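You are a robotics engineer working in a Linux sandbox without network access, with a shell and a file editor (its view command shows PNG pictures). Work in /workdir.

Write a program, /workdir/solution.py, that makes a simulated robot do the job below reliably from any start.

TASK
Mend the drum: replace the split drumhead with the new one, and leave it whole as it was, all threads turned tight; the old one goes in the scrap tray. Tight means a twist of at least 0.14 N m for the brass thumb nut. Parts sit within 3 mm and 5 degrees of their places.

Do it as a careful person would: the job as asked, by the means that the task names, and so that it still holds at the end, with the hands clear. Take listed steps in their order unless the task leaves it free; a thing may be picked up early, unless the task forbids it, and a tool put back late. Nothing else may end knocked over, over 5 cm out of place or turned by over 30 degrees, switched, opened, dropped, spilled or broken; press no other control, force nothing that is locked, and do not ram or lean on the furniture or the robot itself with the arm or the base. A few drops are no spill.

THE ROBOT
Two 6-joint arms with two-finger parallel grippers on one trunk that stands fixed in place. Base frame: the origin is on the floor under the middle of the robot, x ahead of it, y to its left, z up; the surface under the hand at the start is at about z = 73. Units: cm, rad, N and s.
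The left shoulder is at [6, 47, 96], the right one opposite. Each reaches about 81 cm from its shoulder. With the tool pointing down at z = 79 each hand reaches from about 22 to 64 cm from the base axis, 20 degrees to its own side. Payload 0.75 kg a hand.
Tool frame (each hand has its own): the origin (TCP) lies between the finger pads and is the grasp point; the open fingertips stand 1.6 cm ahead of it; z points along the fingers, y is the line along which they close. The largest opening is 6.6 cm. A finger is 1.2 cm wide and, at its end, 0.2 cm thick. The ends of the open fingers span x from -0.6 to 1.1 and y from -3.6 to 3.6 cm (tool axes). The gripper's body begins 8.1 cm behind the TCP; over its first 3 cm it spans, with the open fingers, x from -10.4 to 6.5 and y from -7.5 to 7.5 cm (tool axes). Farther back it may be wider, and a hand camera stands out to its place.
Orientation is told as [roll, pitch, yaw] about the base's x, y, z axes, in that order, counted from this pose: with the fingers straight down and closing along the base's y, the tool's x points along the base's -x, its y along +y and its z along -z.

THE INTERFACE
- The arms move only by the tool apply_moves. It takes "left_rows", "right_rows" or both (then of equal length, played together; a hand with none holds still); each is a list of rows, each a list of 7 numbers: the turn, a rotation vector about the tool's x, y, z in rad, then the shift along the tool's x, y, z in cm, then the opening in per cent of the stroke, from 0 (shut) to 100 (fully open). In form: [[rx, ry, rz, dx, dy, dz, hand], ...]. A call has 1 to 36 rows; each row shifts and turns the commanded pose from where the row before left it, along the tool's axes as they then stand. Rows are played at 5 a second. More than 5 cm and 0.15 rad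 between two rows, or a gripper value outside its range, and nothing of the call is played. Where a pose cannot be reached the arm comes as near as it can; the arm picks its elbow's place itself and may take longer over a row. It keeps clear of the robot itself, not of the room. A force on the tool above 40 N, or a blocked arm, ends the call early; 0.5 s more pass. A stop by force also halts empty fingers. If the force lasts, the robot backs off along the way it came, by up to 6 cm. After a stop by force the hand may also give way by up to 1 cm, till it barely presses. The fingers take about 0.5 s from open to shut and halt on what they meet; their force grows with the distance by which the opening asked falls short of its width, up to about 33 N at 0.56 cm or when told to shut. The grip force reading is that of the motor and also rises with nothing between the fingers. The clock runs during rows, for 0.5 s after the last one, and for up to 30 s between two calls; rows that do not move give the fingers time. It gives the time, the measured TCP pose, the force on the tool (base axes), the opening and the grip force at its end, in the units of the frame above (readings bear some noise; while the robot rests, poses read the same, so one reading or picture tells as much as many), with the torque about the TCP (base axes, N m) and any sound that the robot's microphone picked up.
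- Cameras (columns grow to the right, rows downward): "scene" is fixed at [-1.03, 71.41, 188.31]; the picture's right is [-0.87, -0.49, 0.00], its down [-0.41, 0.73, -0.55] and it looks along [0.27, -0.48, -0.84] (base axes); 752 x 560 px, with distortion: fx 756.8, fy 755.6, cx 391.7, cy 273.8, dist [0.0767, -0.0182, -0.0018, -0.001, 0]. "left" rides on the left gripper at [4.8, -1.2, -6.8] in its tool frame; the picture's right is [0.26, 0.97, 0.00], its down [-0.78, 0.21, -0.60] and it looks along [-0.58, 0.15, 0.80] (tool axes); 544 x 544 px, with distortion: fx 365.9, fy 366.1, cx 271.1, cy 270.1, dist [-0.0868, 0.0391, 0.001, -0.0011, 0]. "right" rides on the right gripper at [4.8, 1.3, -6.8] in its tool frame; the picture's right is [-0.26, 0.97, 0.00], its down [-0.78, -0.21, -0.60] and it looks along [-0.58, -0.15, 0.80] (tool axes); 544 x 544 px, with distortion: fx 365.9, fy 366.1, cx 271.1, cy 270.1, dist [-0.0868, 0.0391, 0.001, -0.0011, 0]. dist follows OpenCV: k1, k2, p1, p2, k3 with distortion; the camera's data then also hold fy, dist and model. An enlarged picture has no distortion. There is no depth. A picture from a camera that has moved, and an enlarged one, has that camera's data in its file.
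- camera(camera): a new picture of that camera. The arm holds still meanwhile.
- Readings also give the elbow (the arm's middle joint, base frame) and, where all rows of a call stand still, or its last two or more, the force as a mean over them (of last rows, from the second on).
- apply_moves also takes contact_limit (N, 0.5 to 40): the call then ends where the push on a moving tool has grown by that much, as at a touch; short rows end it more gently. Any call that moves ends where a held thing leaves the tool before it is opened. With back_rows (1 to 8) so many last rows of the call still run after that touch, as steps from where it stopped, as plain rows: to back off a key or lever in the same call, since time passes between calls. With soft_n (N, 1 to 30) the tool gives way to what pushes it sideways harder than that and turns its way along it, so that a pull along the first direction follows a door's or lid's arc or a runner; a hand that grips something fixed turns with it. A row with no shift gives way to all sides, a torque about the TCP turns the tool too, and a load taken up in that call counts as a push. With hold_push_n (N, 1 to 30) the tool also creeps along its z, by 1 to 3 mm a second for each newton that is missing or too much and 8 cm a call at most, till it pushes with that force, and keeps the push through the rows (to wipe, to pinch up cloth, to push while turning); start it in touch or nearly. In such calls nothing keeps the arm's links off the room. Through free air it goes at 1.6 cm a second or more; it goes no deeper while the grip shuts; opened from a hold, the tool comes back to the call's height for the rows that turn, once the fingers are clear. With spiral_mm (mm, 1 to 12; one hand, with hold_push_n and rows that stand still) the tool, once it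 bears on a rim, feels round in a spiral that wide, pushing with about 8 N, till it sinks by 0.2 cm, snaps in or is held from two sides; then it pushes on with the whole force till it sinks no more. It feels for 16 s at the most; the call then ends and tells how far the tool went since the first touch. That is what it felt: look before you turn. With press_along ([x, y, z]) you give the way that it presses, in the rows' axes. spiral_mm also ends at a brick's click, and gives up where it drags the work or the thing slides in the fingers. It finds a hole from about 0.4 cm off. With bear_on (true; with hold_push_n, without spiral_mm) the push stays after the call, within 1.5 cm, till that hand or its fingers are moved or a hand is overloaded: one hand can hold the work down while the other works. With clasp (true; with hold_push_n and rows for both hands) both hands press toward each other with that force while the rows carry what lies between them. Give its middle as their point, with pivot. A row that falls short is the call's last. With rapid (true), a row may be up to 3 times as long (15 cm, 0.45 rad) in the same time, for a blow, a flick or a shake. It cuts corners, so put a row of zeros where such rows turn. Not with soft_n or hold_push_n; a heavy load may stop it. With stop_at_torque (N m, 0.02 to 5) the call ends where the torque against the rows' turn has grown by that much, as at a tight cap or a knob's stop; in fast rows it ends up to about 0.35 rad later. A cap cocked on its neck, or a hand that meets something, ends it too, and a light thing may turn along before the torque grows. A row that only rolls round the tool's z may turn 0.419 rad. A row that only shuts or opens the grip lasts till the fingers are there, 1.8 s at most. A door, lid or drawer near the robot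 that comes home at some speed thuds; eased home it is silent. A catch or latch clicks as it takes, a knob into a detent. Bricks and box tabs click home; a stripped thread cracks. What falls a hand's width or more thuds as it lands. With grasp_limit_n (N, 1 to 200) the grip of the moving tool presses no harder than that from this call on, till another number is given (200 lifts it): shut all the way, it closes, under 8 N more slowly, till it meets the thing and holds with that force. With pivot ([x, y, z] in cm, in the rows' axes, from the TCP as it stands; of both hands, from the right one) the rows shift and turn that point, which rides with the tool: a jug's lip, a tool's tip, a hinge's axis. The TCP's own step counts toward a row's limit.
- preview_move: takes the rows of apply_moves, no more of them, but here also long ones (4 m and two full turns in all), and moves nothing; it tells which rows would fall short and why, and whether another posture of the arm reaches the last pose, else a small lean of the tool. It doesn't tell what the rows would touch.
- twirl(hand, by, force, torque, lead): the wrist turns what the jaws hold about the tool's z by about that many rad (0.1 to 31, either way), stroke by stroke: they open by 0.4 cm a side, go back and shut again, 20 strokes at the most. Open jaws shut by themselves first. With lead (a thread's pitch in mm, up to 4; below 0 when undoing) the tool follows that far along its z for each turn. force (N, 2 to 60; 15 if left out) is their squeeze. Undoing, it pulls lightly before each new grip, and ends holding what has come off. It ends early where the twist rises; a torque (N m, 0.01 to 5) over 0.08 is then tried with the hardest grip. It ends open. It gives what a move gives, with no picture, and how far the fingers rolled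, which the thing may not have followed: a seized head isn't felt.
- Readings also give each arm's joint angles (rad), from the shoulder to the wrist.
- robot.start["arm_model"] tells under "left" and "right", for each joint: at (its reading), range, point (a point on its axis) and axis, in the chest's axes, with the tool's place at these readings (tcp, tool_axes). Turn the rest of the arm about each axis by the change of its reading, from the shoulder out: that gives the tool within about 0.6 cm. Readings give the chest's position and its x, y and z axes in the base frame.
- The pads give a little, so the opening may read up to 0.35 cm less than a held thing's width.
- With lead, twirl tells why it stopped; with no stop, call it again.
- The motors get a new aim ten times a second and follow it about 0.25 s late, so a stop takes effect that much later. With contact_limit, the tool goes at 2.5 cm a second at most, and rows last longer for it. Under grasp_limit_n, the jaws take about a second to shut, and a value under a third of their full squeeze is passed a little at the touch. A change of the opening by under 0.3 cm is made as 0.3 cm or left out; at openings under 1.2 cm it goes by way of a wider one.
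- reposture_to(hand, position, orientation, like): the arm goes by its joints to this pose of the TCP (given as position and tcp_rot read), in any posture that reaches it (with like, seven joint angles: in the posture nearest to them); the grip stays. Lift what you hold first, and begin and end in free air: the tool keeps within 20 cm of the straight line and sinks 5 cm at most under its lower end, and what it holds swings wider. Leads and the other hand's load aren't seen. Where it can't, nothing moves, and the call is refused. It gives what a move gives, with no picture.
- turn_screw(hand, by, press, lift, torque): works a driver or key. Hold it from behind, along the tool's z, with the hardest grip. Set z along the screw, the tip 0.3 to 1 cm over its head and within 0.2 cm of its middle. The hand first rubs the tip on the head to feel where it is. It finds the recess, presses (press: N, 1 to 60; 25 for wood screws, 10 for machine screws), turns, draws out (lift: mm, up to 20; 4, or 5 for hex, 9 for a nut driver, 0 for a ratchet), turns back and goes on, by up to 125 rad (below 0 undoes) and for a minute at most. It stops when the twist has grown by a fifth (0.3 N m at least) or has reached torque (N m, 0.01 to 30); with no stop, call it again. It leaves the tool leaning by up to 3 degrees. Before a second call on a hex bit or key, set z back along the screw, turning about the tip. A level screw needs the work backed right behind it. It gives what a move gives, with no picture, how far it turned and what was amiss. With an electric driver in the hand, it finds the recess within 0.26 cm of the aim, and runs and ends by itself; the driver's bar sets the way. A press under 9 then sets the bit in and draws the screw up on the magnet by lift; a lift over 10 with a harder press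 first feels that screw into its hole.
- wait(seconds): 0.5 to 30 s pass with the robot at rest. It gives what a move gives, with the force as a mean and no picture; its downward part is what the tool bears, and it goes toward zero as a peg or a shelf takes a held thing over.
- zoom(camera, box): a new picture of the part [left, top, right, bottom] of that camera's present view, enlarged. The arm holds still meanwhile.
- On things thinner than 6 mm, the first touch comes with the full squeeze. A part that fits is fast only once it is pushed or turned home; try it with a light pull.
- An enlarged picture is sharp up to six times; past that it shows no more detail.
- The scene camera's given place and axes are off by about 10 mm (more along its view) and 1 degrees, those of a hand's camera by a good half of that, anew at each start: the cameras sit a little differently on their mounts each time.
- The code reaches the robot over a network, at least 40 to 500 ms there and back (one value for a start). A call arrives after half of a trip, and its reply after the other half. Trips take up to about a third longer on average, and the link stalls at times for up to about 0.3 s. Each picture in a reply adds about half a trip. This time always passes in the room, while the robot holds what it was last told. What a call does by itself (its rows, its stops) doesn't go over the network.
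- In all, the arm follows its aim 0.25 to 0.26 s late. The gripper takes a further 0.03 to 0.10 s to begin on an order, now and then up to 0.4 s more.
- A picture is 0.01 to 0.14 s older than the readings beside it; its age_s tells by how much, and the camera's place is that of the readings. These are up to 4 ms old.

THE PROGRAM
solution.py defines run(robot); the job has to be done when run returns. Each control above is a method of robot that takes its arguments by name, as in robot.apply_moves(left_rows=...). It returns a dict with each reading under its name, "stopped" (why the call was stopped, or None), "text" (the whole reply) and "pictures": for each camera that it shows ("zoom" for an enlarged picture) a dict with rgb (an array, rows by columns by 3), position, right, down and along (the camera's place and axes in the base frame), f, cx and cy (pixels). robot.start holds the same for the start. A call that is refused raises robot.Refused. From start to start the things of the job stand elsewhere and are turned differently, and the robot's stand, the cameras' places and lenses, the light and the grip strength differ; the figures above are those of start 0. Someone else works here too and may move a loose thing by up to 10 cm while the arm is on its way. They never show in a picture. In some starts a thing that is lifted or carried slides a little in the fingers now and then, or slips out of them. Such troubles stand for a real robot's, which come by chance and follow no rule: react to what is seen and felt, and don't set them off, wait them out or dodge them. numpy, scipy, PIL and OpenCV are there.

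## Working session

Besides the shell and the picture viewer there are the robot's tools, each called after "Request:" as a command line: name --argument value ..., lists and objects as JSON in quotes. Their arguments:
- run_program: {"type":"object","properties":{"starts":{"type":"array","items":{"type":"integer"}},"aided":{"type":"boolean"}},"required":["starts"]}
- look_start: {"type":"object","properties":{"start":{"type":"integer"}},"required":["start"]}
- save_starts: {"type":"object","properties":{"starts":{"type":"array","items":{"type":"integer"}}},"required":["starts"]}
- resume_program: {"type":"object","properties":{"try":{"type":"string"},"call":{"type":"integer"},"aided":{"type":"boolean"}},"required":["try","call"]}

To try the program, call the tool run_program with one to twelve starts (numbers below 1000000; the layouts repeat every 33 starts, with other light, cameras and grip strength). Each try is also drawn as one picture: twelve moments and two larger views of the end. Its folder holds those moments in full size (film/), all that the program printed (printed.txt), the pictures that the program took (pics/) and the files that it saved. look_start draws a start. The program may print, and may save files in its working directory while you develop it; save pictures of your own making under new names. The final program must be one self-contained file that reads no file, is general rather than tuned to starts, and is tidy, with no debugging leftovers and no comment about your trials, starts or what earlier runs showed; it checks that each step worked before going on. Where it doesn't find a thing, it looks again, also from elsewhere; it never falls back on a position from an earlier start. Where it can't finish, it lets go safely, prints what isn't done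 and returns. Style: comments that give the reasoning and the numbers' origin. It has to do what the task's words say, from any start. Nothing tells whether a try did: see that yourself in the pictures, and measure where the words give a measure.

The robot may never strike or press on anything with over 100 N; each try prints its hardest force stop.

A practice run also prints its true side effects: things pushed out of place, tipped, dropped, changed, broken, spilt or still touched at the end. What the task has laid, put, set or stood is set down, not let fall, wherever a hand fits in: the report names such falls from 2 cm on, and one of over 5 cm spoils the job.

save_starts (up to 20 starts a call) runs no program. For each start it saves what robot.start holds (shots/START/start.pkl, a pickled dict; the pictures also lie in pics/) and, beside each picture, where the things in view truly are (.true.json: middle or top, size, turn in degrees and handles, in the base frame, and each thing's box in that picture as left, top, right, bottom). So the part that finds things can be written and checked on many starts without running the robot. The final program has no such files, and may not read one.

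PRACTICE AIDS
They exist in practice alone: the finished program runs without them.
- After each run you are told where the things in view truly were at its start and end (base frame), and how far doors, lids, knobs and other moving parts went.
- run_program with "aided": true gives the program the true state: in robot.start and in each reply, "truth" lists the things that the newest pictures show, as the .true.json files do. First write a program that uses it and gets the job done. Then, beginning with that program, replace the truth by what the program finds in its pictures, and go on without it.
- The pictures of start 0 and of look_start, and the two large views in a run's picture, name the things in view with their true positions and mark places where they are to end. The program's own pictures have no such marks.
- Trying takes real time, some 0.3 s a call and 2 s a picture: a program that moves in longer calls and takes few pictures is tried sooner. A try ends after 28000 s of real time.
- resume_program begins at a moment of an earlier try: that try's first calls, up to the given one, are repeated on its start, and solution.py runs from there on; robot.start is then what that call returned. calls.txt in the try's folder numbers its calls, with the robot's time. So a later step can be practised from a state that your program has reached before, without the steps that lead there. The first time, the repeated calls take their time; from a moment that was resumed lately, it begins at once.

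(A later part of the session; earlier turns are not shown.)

View /workdir/runs/047_start11/film.png

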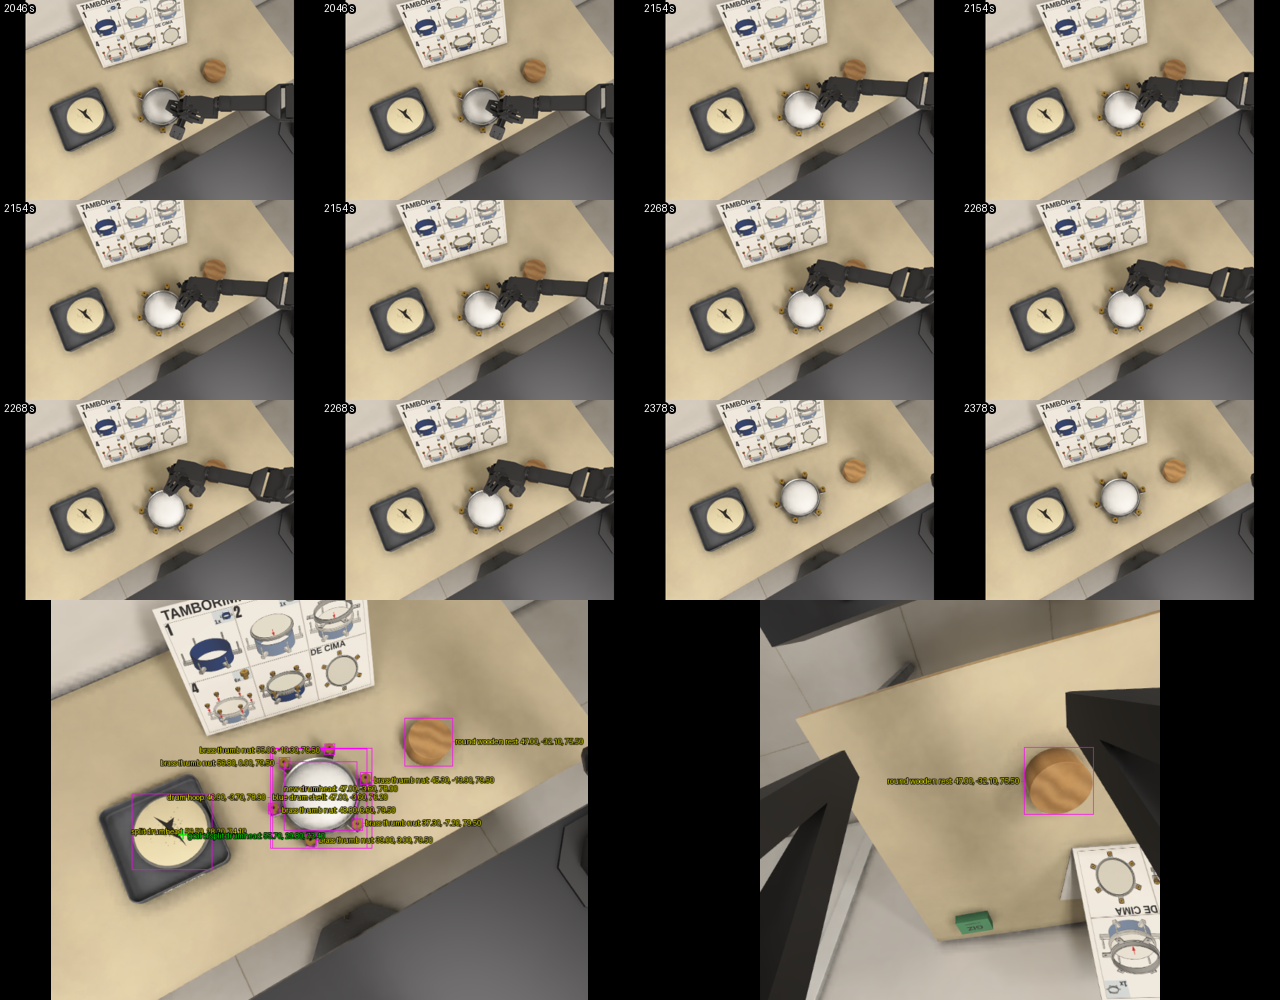

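Request:
run_program --starts '[0,1,2,3,4,5,6,7,8,9,10,12]' --aided true

```text
start 0: the program ran to its end; ended at 673 s after 367 calls; force stops 2, the hardest at 56 N; side effects: none; picture: runs/048_start0/film.png
truly, at the start (base frame, cm): blue drum shell middle [44.0, -3.1, 76.2], turned -99.0 degrees; drum hoop middle [44.0, -3.1, 79.0], turned -99.0 degrees; new drumhead middle [41.1, -32.5, 77.5], turned -70.0 degrees; brass thumb nut middle [47.8, -12.8, 79.5], turned -99.0 degrees; brass thumb nut middle [54.3, -4.7, 79.5], turned -99.0 degrees; brass thumb nut middle [50.5, 5.0, 79.5], turned -99.0 degrees; brass thumb nut middle [40.3, 6.6, 79.5], turned -99.0 degrees; brass thumb nut middle [33.8, -1.6, 79.5], turned -99.0 degrees; brass thumb nut middle [37.5, -11.3, 79.5], turned -99.0 degrees; split drumhead middle [44.0, -3.1, 78.0], turned -99.0 degrees; drum scrap top [33.4, 27.5, 73.4], turned -78.0 degrees; scrap tray middle [33.4, 27.5, 74.4], turned -78.0 degrees
truly, at the end (base frame, cm): blue drum shell middle [47.6, 57.3, 76.2], turned -18.0 degrees; drum hoop middle [47.7, 57.3, 79.0], turned -18.0 degrees; new drumhead middle [41.1, -32.5, 77.5], turned -70.0 degrees; brass thumb nut middle [50.5, -21.4, 74.2], turned 6.0 degrees; brass thumb nut middle [50.8, 67.2, 79.5], turned -18.0 degrees; brass thumb nut middle [50.9, 27.4, 74.2], turned -49.0 degrees; brass thumb nut middle [30.0, 10.1, 74.2], turned -19.0 degrees; brass thumb nut middle [29.2, -15.7, 74.2], turned -61.0 degrees; brass thumb nut middle [34.3, -19.6, 74.2], turned -25.0 degrees; split drumhead middle [47.8, 57.3, 78.0], turned -17.0 degrees; drum scrap top [33.2, 27.8, 73.4], turned -77.0 degrees; scrap tray middle [33.2, 27.8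, 74.4], turned -77.0 degrees; round wooden rest middle [41.1, -32.5, 75.5], turned -70.0 degrees; drum leaflet middle [70.9, 8.7, 86.3], turned -93.0 degrees
Stopped: the drum is not to be seen. Not done: lay the split head in the scrap tray; seat the new head; put the hoop back; put the nuts back; tighten the nuts; put the drum back in its place; clear the hands.

start 1: the program ran to its end; ended at 776 s after 453 calls; force stops 0; side effects: none; picture: runs/048_start1/film.png
truly, at the start (base frame, cm): blue drum shell middle [41.1, -4.1, 76.2], turned -79.0 degrees; drum hoop middle [41.1, -4.1, 79.0], turned -79.0 degrees; new drumhead middle [49.4, -30.1, 77.5], turned -89.0 degrees; brass thumb nut middle [47.9, -11.9, 79.5], turned -79.0 degrees; brass thumb nut middle [51.3, -2.1, 79.5], turned -79.0 degrees; brass thumb nut middle [44.4, 5.8, 79.5], turned -79.0 degrees; brass thumb nut middle [34.2, 3.7, 79.5], turned -79.0 degrees; brass thumb nut middle [30.9, -6.1, 79.5], turned -79.0 degrees; brass thumb nut middle [37.7, -13.9, 79.5], turned -79.0 degrees; split drumhead middle [41.1, -4.1, 78.0], turned -79.0 degrees; drum scrap top [44.1, 23.1, 73.4], turned -81.0 degrees; scrap tray middle [44.1, 23.1, 74.4], turned -81.0 degrees
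truly, at the end (base frame, cm): blue drum shell middle [40.3, -6.9, 76.2], turned -129.0 degrees; drum hoop middle [47.0, -59.2, 73.9], turned 165.0 degrees; new drumhead middle [49.4, -30.1, 77.5], turned -89.0 degrees; brass thumb nut middle [40.9, 38.1, 74.2], turned 83.0 degrees; brass thumb nut middle [32.9, 37.0, 74.2], turned 55.0 degrees; brass thumb nut middle [32.0, -21.1, 74.2], turned -26.0 degrees; brass thumb nut middle [38.2, -23.1, 74.2], turned 43.0 degrees; split drumhead middle [45.6, 23.7, 74.1], turned 7.0 degrees; drum scrap top [44.1, 23.1, 73.4], turned -81.0 degrees; scrap tray middle [44.1, 23.1, 74.4], turned -81.0 degrees
Stopped: there is no room for the hand beside a drumhead. Not done: seat the new head; put the hoop back; put the nuts back; tighten the nuts; put the drum back in its place; clear the hands.

start 2: the program ran to its end; ended at 795 s after 436 calls; force stops 0; side effects: none; picture: runs/048_start2/film.png
truly, at the start (base frame, cm): blue drum shell middle [46.2, -15.1, 76.2], turned -116.0 degrees; drum hoop middle [46.2, -15.1, 79.0], turned -116.0 degrees; new drumhead middle [37.1, -44.5, 77.5], turned -104.0 degrees; brass thumb nut middle [47.0, -25.4, 79.5], turned -116.0 degrees; brass thumb nut middle [55.6, -19.6, 79.5], turned -116.0 degrees; brass thumb nut middle [54.8, -9.2, 79.5], turned -116.0 degrees; brass thumb nut middle [45.4, -4.7, 79.5], turned -116.0 degrees; brass thumb nut middle [36.8, -10.5, 79.5], turned -116.0 degrees; brass thumb nut middle [37.6, -20.9, 79.5], turned -116.0 degrees; split drumhead middle [46.2, -15.1, 78.0], turned -116.0 degrees; drum scrap top [41.3, 24.8, 73.4], turned -88.0 degrees; scrap tray middle [41.3, 24.8, 74.4], turned -88.0 degrees
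truly, at the end (base frame, cm): blue drum shell middle [41.8, -20.3, 76.2], turned -101.0 degrees; drum hoop middle [49.4, -62.6, 73.9], turned -157.0 degrees; new drumhead middle [37.1, -44.5, 77.5], turned -104.0 degrees; brass thumb nut middle [49.3, -34.8, 74.2], turned -38.0 degrees; brass thumb nut middle [55.2, -32.7, 74.2], turned -36.0 degrees; brass thumb nut middle [57.3, -37.7, 74.2], turned -13.0 degrees; brass thumb nut middle [32.2, -30.9, 74.2], turned -66.0 degrees; brass thumb nut middle [29.0, -4.0, 74.2], turned -128.0 degrees; brass thumb nut middle [29.2, -25.1, 74.2], turned -71.0 degrees; split drumhead middle [41.8, -22.3, 78.8], turned -101.0 degrees; drum scrap top [41.3, 24.8, 73.4], turned -88.0 degrees; drum leaflet middle [76.5, -10.3, 86.3], turned -96.0 degrees; scrap tray middle [41.3, 24.8, 74.4], turned -88.0 degrees
Stopped: the old head could not be lifted. Not done: lay the split head in the scrap tray; seat the new head; put the hoop back; put the nuts back; tighten the nuts; put the drum back in its place; clear the hands.

start 3: the program ran to its end; ended at 890 s after 487 calls; force stops 2, the hardest at 45 N; side effects: none; picture: runs/048_start3/film.png
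truly, at the start (base frame, cm): blue drum shell middle [44.1, -7.5, 76.2], turned -86.0 degrees; drum hoop middle [44.1, -7.5, 79.0], turned -86.0 degrees; new drumhead middle [37.9, -32.6, 77.5], turned -115.0 degrees; brass thumb nut middle [49.9, -16.1, 79.5], turned -86.0 degrees; brass thumb nut middle [54.4, -6.8, 79.5], turned -86.0 degrees; brass thumb nut middle [48.6, 1.8, 79.5], turned -86.0 degrees; brass thumb nut middle [38.2, 1.1, 79.5], turned -86.0 degrees; brass thumb nut middle [33.7, -8.2, 79.5], turned -86.0 degrees; brass thumb nut middle [39.5, -16.9, 79.5], turned -86.0 degrees; split drumhead middle [44.1, -7.5, 78.0], turned -86.0 degrees; drum scrap top [38.0, 30.3, 73.4], turned -92.0 degrees; scrap tray middle [38.0, 30.3, 74.4], turned -92.0 degrees
truly, at the end (base frame, cm): blue drum shell middle [57.4, 51.8, 76.2], turned 44.0 degrees; drum hoop middle [57.3, 51.8, 79.2], turned 43.0 degrees; new drumhead middle [37.9, -32.6, 77.5], turned -115.0 degrees; brass thumb nut middle [55.0, -28.5, 74.2], turned 21.0 degrees; brass thumb nut middle [50.2, 59.3, 79.5], turned 44.0 degrees; brass thumb nut middle [51.1, -32.5, 74.2], turned -9.0 degrees; brass thumb nut middle [50.3, -25.4, 74.2], turned -4.0 degrees; brass thumb nut middle [31.0, -21.5, 74.2], turned 1.0 degrees; split drumhead middle [57.4, 51.7, 78.0], turned 45.0 degrees; round wooden rest middle [37.9, -32.6, 75.5], turned -115.0 degrees; scrap tray middle [37.7, 39.4, 74.4], turned -68.0 degrees
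Stopped: the drum is not to be seen. Not done: lay the split head in the scrap tray; seat the new head; put the hoop back; put the nuts back; tighten the nuts; put the drum back in its place; clear the hands.

start 4: the program ran to its end; ended at 815 s after 447 calls; force stops 0; side effects: none; picture: runs/048_start4/film.png
truly, at the start (base frame, cm): blue drum shell middle [36.6, -9.4, 76.2], turned -71.0 degrees; drum hoop middle [36.6, -9.4, 79.0], turned -71.0 degrees; new drumhead middle [41.8, -38.7, 77.5], turned -112.0 degrees; brass thumb nut middle [44.4, -16.3, 79.5], turned -71.0 degrees; brass thumb nut middle [46.5, -6.1, 79.5], turned -71.0 degrees; brass thumb nut middle [38.7, 0.8, 79.5], turned -71.0 degrees; brass thumb nut middle [28.8, -2.6, 79.5], turned -71.0 degrees; brass thumb nut middle [26.8, -12.8, 79.5], turned -71.0 degrees; brass thumb nut middle [34.6, -19.6, 79.5], turned -71.0 degrees; split drumhead middle [36.6, -9.4, 78.0], turned -71.0 degrees; drum scrap top [54.8, 24.1, 73.4], turned -109.0 degrees; scrap tray middle [54.8, 24.1, 74.4], turned -109.0 degrees
truly, at the end (base frame, cm): blue drum shell middle [35.3, -12.6, 76.2], turned -51.0 degrees; drum hoop middle [49.0, -59.3, 73.9], turned -118.0 degrees; new drumhead middle [41.8, -38.7, 77.5], turned -112.0 degrees; brass thumb nut middle [50.8, -28.5, 74.2], turned 27.0 degrees; brass thumb nut middle [54.9, -32.4, 74.2], turned -9.0 degrees; brass thumb nut middle [55.9, -26.4, 74.2], turned -4.0 degrees; brass thumb nut middle [51.0, -22.5, 74.2], turned 3.0 degrees; brass thumb nut middle [45.9, -26.4, 74.2], turned 31.0 degrees; brass thumb nut middle [34.2, -28.7, 74.2], turned 37.0 degrees; split drumhead middle [34.7, -13.9, 78.8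], turned -50.0 degrees; scrap tray middle [54.8, 24.1, 74.4], turned -109.0 degrees; drum leaflet middle [80.9, -19.4, 86.3], turned -76.0 degrees
Stopped: the old head could not be lifted. Not done: lay the split head in the scrap tray; seat the new head; put the hoop back; put the nuts back; tighten the nuts; put the drum back in its place; clear the hands.

start 5: the program ran to its end; ended at 209 s after 107 calls; force stops 0; side effects: none; picture: runs/048_start5/film.png
truly, at the start (base frame, cm): blue drum shell middle [43.4, -0.6, 76.2], turned -70.0 degrees; drum hoop middle [43.4, -0.6, 79.0], turned -70.0 degrees; new drumhead middle [45.7, -33.0, 77.5], turned -79.0 degrees; brass thumb nut middle [51.4, -7.3, 79.5], turned -70.0 degrees; brass thumb nut middle [53.2, 3.0, 79.5], turned -70.0 degrees; brass thumb nut middle [45.3, 9.7, 79.5], turned -70.0 degrees; brass thumb nut middle [35.5, 6.1, 79.5], turned -70.0 degrees; brass thumb nut middle [33.7, -4.1, 79.5], turned -70.0 degrees; brass thumb nut middle [41.6, -10.8, 79.5], turned -70.0 degrees; split drumhead middle [43.4, -0.6, 78.0], turned -70.0 degrees; drum scrap top [42.7, 30.6, 73.4], turned -64.0 degrees; scrap tray middle [42.7, 30.6, 74.4], turned -64.0 degrees
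truly, at the end (base frame, cm): blue drum shell middle [24.4, 41.6, 84.2], turned -84.0 degrees; drum hoop middle [27.1, 41.5, 84.5], turned -84.0 degrees; new drumhead middle [45.7, -33.0, 77.5], turned -79.0 degrees; brass thumb nut middle [27.2, 41.4, 95.0], turned 70.0 degrees; brass thumb nut middle [26.7, 32.4, 89.7], turned -84.0 degrees; brass thumb nut middle [27.7, 32.4, 79.3], turned -84.0 degrees; split drumhead middle [26.2, 41.5, 84.4], turned -84.0 degrees; drum scrap top [41.7, 46.7, 73.4], turned -89.0 degrees; scrap tray middle [41.7, 46.7, 74.4], turned -89.0 degrees
Stopped: the drum is not to be seen. Not done: take the nuts off; lift the hoop off; lay the split head in the scrap tray; seat the new head; put the hoop back; put the nuts back; tighten the nuts; put the drum back in its place; clear the hands.

start 6: the program ran to its end; ended at 802 s after 402 calls; force stops 3, the hardest at 51 N; side effects: none; picture: runs/048_start6/film.png
truly, at the start (base frame, cm): blue drum shell middle [39.8, -9.4, 76.2], turned -113.0 degrees; drum hoop middle [39.8, -9.4, 79.0], turned -113.0 degrees; new drumhead middle [45.0, -38.2, 77.5], turned -72.0 degrees; brass thumb nut middle [41.1, -19.8, 79.5], turned -113.0 degrees; brass thumb nut middle [49.4, -13.5, 79.5], turned -113.0 degrees; brass thumb nut middle [48.1, -3.2, 79.5], turned -113.0 degrees; brass thumb nut middle [38.5, 0.9, 79.5], turned -113.0 degrees; brass thumb nut middle [30.2, -5.4, 79.5], turned -113.0 degrees; brass thumb nut middle [31.5, -15.7, 79.5], turned -113.0 degrees; split drumhead middle [39.8, -9.4, 78.0], turned -113.0 degrees; drum scrap top [39.5, 26.1, 73.4], turned -81.0 degrees; scrap tray middle [39.5, 26.1, 74.4], turned -81.0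 degrees
truly, at the end (base frame, cm): blue drum shell middle [31.7, -52.7, 76.2], turned -27.0 degrees; drum hoop middle [47.7, -60.8, 76.1], turned -147.0 degrees; new drumhead middle [49.2, -39.2, 77.5], turned -18.0 degrees; brass thumb nut middle [51.8, -27.1, 74.2], turned 30.0 degrees; brass thumb nut middle [58.6, -43.7, 74.1], turned 3.0 degrees; brass thumb nut middle [34.7, -48.2, 74.1], turned -8.0 degrees; brass thumb nut middle [32.5, -47.2, 74.1], turned -6.0 degrees; brass thumb nut middle [37.4, -61.4, 80.0], turned 14.0 degrees; split drumhead middle [34.9, -51.8, 81.4], turned -48.0 degrees; drum scrap top [39.5, 26.1, 73.4], turned -81.0 degrees; scrap tray middle [39.5, 26.1, 74.4], turned -81.0 degrees
Stopped: the drum is not to be seen. Not done: lay the split head in the scrap tray; seat the new head; put the hoop back; put the nuts back; tighten the nuts; put the drum back in its place; clear the hands.

start 7: the program ran to its end; ended at 851 s after 437 calls; force stops 0; side effects: none; picture: runs/048_start7/film.png
truly, at the start (base frame, cm): blue drum shell middle [41.8, -7.2, 76.2], turned -54.0 degrees; drum hoop middle [41.8, -7.2, 79.0], turned -54.0 degrees; new drumhead middle [44.8, -36.9, 77.5], turned -97.0 degrees; brass thumb nut middle [51.3, -11.4, 79.5], turned -54.0 degrees; brass thumb nut middle [50.2, -1.0, 79.5], turned -54.0 degrees; brass thumb nut middle [40.7, 3.2, 79.5], turned -54.0 degrees; brass thumb nut middle [32.3, -2.9, 79.5], turned -54.0 degrees; brass thumb nut middle [33.4, -13.3, 79.5], turned -54.0 degrees; brass thumb nut middle [42.9, -17.5, 79.5], turned -54.0 degrees; split drumhead middle [41.8, -7.2, 78.0], turned -54.0 degrees; drum scrap top [53.7, 26.8, 73.4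], turned -105.0 degrees; scrap tray middle [53.7, 26.8, 74.4], turned -105.0 degrees; drum leaflet middle [75.6, -15.7, 86.3], turned -97.0 degrees
truly, at the end (base frame, cm): blue drum shell middle [40.3, -10.5, 76.2], turned -114.0 degrees; drum hoop middle [46.5, -59.1, 73.9], turned -177.0 degrees; new drumhead middle [44.8, -36.9, 77.5], turned -97.0 degrees; brass thumb nut middle [31.6, -30.2, 74.2], turned -70.0 degrees; brass thumb nut middle [31.6, -36.2, 74.2], turned -52.0 degrees; brass thumb nut middle [37.0, 11.9, 74.2], turned 29.0 degrees; brass thumb nut middle [33.7, -25.2, 74.2], turned 40.0 degrees; brass thumb nut middle [28.7, -22.0, 74.2], turned -13.0 degrees; brass thumb nut middle [49.8, -25.1, 74.2], turned 59.0 degrees; split drumhead middle [39.8, -12.0, 78.8], turned -113.0 degrees; scrap tray middle [53.7, 26.8, 74.4], turned -105.0 degrees; drum leaflet middle [75.6, -15.7, 86.3], turned -97.0 degrees; round wooden rest middle [44.8, -36.9, 75.5], turned -97.0 degrees
Stopped: the old head could not be lifted. Not done: lay the split head in the scrap tray; seat the new head; put the hoop back; put the nuts back; tighten the nuts; put the drum back in its place; clear the hands.

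start 8: the program ran to its end; ended at 832 s after 435 calls; force stops 0; side effects: none; picture: runs/048_start8/film.png
truly, at the start (base frame, cm): blue drum shell middle [39.5, -15.7, 76.2], turned -63.0 degrees; drum hoop middle [39.5, -15.7, 79.0], turned -63.0 degrees; new drumhead middle [41.2, -45.0, 77.5], turned -115.0 degrees; brass thumb nut middle [48.2, -21.4, 79.5], turned -63.0 degrees; brass thumb nut middle [48.8, -11.1, 79.5], turned -63.0 degrees; brass thumb nut middle [40.1, -5.3, 79.5], turned -63.0 degrees; brass thumb nut middle [30.8, -10.0, 79.5], turned -63.0 degrees; brass thumb nut middle [30.2, -20.4, 79.5], turned -63.0 degrees; brass thumb nut middle [38.9, -26.1, 79.5], turned -63.0 degrees; split drumhead middle [39.5, -15.7, 78.0], turned -63.0 degrees; drum scrap top [34.9, 19.8, 73.4], turned -91.0 degrees; scrap tray middle [34.9, 19.8, 74.4], turned -91.0 degrees; drum leaflet middle [70.5, -27.3, 86.3], turned -92.0 degrees
truly, at the end (base frame, cm): blue drum shell middle [34.8, -20.0, 76.2], turned -45.0 degrees; drum hoop middle [34.8, -20.1, 78.9], turned -45.0 degrees; new drumhead middle [41.2, -45.0, 77.5], turned -115.0 degrees; brass thumb nut middle [29.3, 0.6, 74.2], turned -177.0 degrees; brass thumb nut middle [45.0, -57.5, 74.2], turned 19.0 degrees; brass thumb nut middle [51.1, -53.4, 74.2], turned 25.0 degrees; brass thumb nut middle [32.2, -54.7, 74.2], turned -40.0 degrees; brass thumb nut middle [29.5, -32.7, 74.2], turned -56.0 degrees; brass thumb nut middle [46.6, -33.4, 74.2], turned 53.0 degrees; split drumhead middle [34.8, -20.0, 78.0], turned -45.0 degrees; drum scrap top [34.9, 19.8, 73.4], turned -91.0 degrees; scrap tray middle [34.9, 19.8, 74.4], turned -91.0 degrees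; drum leaflet middle [70.5, -27.3, 86.3], turned -92.0 degrees
Stopped: the left hand cannot reach [38.3 -9.8 81.8]. Not done: lay the split head in the scrap tray; seat the new head; put the hoop back; put the nuts back; tighten the nuts; put the drum back in its place; clear the hands.

start 9: the program ran to its end; ended at 768 s after 429 calls; force stops 0; side effects: none; picture: runs/048_start9/film.png
truly, at the start (base frame, cm): blue drum shell middle [40.2, -2.8, 76.2], turned -136.0 degrees; drum hoop middle [40.2, -2.8, 79.0], turned -136.0 degrees; new drumhead middle [39.4, -34.8, 77.5], turned -59.0 degrees; brass thumb nut middle [37.4, -12.8, 79.5], turned -136.0 degrees; brass thumb nut middle [47.4, -10.2, 79.5], turned -136.0 degrees; brass thumb nut middle [50.2, -0.2, 79.5], turned -136.0 degrees; brass thumb nut middle [43.0, 7.2, 79.5], turned -136.0 degrees; brass thumb nut middle [32.9, 4.6, 79.5], turned -136.0 degrees; brass thumb nut middle [30.1, -5.4, 79.5], turned -136.0 degrees; split drumhead middle [40.2, -2.8, 78.0], turned -136.0 degrees; drum scrap top [41.6, 31.0, 73.4], turned -120.0 degrees; scrap tray middle [41.6, 31.0, 74.4], turned -120.0 degrees; drum leaflet middle [72.1, 5.5, 86.3], turned -89.0 degrees
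truly, at the end (base frame, cm): blue drum shell middle [38.8, -4.5, 76.2], turned 166.0 degrees; drum hoop middle [46.5, -59.1, 73.9], turned 99.0 degrees; new drumhead middle [39.4, -34.8, 77.5], turned -59.0 degrees; brass thumb nut middle [34.5, -21.0, 74.2], turned -13.0 degrees; brass thumb nut middle [40.5, -22.0, 74.2], turned -80.0 degrees; brass thumb nut middle [50.3, -20.0, 74.2], turned -114.0 degrees; brass thumb nut middle [36.7, 16.1, 74.2], turned -102.0 degrees; brass thumb nut middle [28.5, 13.2, 74.2], turned -159.0 degrees; brass thumb nut middle [28.5, -17.9, 74.2], turned -125.0 degrees; split drumhead middle [37.8, -6.0, 78.8], turned 166.0 degrees; drum scrap top [41.6, 31.0, 73.4], turned -120.0 degrees; drum leaflet middle [72.1, 5.5, 86.3], turned -89.0 degrees; scrap tray middle [41.6, 31.0, 74.4], turned -120.0 degrees
Stopped: the old head could not be lifted. Not done: lay the split head in the scrap tray; seat the new head; put the hoop back; put the nuts back; tighten the nuts; put the drum back in its place; clear the hands.

start 10: the program ran to its end; ended at 1137 s after 738 calls; force stops 0; side effects: drum nut is still touched; picture: runs/048_start10/film.png
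truly, at the start (base frame, cm): blue drum shell middle [43.9, -16.4, 76.2], turned -85.0 degrees; drum hoop middle [43.9, -16.4, 79.0], turned -85.0 degrees; new drumhead middle [40.2, -39.5, 77.5], turned -81.0 degrees; brass thumb nut middle [49.9, -24.9, 79.5], turned -85.0 degrees; brass thumb nut middle [54.3, -15.5, 79.5], turned -85.0 degrees; brass thumb nut middle [48.3, -7.0, 79.5], turned -85.0 degrees; brass thumb nut middle [37.9, -7.9, 79.5], turned -85.0 degrees; brass thumb nut middle [33.6, -17.4, 79.5], turned -85.0 degrees; brass thumb nut middle [39.6, -25.9, 79.5], turned -85.0 degrees; split drumhead middle [43.9, -16.4, 78.0], turned -85.0 degrees; drum scrap top [40.1, 11.5, 73.4], turned -66.0 degrees; scrap tray middle [40.1, 11.5, 74.4], turned -66.0 degrees
truly, at the end (base frame, cm): blue drum shell middle [40.9, -18.8, 76.2], turned -68.0 degrees; drum hoop middle [40.9, -18.8, 78.9], turned -69.0 degrees; new drumhead middle [40.9, -18.7, 78.0], turned -30.0 degrees; brass thumb nut middle [49.2, -25.1, 82.4], turned 93.0 degrees; brass thumb nut middle [50.6, -14.9, 79.6], turned 31.0 degrees; brass thumb nut middle [42.4, -8.5, 79.6], turned 35.0 degrees; brass thumb nut middle [52.9, -33.6, 74.2], turned -9.0 degrees; brass thumb nut middle [28.5, -4.7, 74.2], turned -71.0 degrees; brass thumb nut middle [30.7, -30.7, 74.2], turned -7.0 degrees; split drumhead middle [38.7, 8.7, 74.1], turned -93.0 degrees; drum scrap top [40.0, 11.4, 73.4], turned -66.0 degrees; round wooden rest middle [40.2, -39.5, 75.5], turned -81.0 degrees; drum leaflet middle [77.6, -12.5, 86.3], turned -84.0 degrees; scrap tray middle [40.0, 11.4, 74.4], turned -66.0 degrees
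Stopped: start. Not done: put the nuts back; tighten the nuts; put the drum back in its place; clear the hands.

start 12: the program ran to its end; ended at 1122 s after 514 calls; force stops 0; side effects: none; picture: runs/048_start12/film.png
truly, at the start (base frame, cm): blue drum shell middle [42.6, -2.3, 76.2], turned -99.0 degrees; drum hoop middle [42.6, -2.3, 79.0], turned -99.0 degrees; new drumhead middle [40.1, -32.0, 77.5], turned -53.0 degrees; brass thumb nut middle [46.3, -12.0, 79.5], turned -99.0 degrees; brass thumb nut middle [52.8, -4.0, 79.5], turned -99.0 degrees; brass thumb nut middle [49.1, 5.7, 79.5], turned -99.0 degrees; brass thumb nut middle [38.9, 7.4, 79.5], turned -99.0 degrees; brass thumb nut middle [32.3, -0.7, 79.5], turned -99.0 degrees; brass thumb nut middle [36.0, -10.4, 79.5], turned -99.0 degrees; split drumhead middle [42.6, -2.3, 78.0], turned -99.0 degrees; scrap tray middle [46.7, 29.1, 74.4], turned -109.0 degrees
truly, at the end (base frame, cm): blue drum shell middle [43.1, -1.7, 76.2], turned -1.0 degrees; drum hoop middle [43.1, -1.8, 78.9], turned -1.0 degrees; new drumhead middle [43.1, -1.7, 78.0], turned 0.0 degrees; brass thumb nut middle [53.6, -22.5, 74.2], turned 0.0 degrees; brass thumb nut middle [31.0, 31.2, 74.2], turned 90.0 degrees; brass thumb nut middle [35.5, 17.4, 74.2], turned 63.0 degrees; brass thumb nut middle [31.6, 13.2, 74.2], turned -34.0 degrees; brass thumb nut middle [47.5, -20.7, 74.2], turned 6.0 degrees; brass thumb nut middle [31.4, -18.0, 74.2], turned -68.0 degrees; split drumhead middle [48.3, 30.4, 74.1], turned 133.0 degrees; drum scrap top [46.7, 29.1, 73.4], turned -109.0 degrees; scrap tray middle [46.7, 29.1, 74.4], turned -109.0 degrees; round wooden rest middle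 [40.1, -32.0, 75.5], turned -53.0 degrees
Stopped: fetch. Not done: put the nuts back; tighten the nuts; put the drum back in its place; clear the hands.
```

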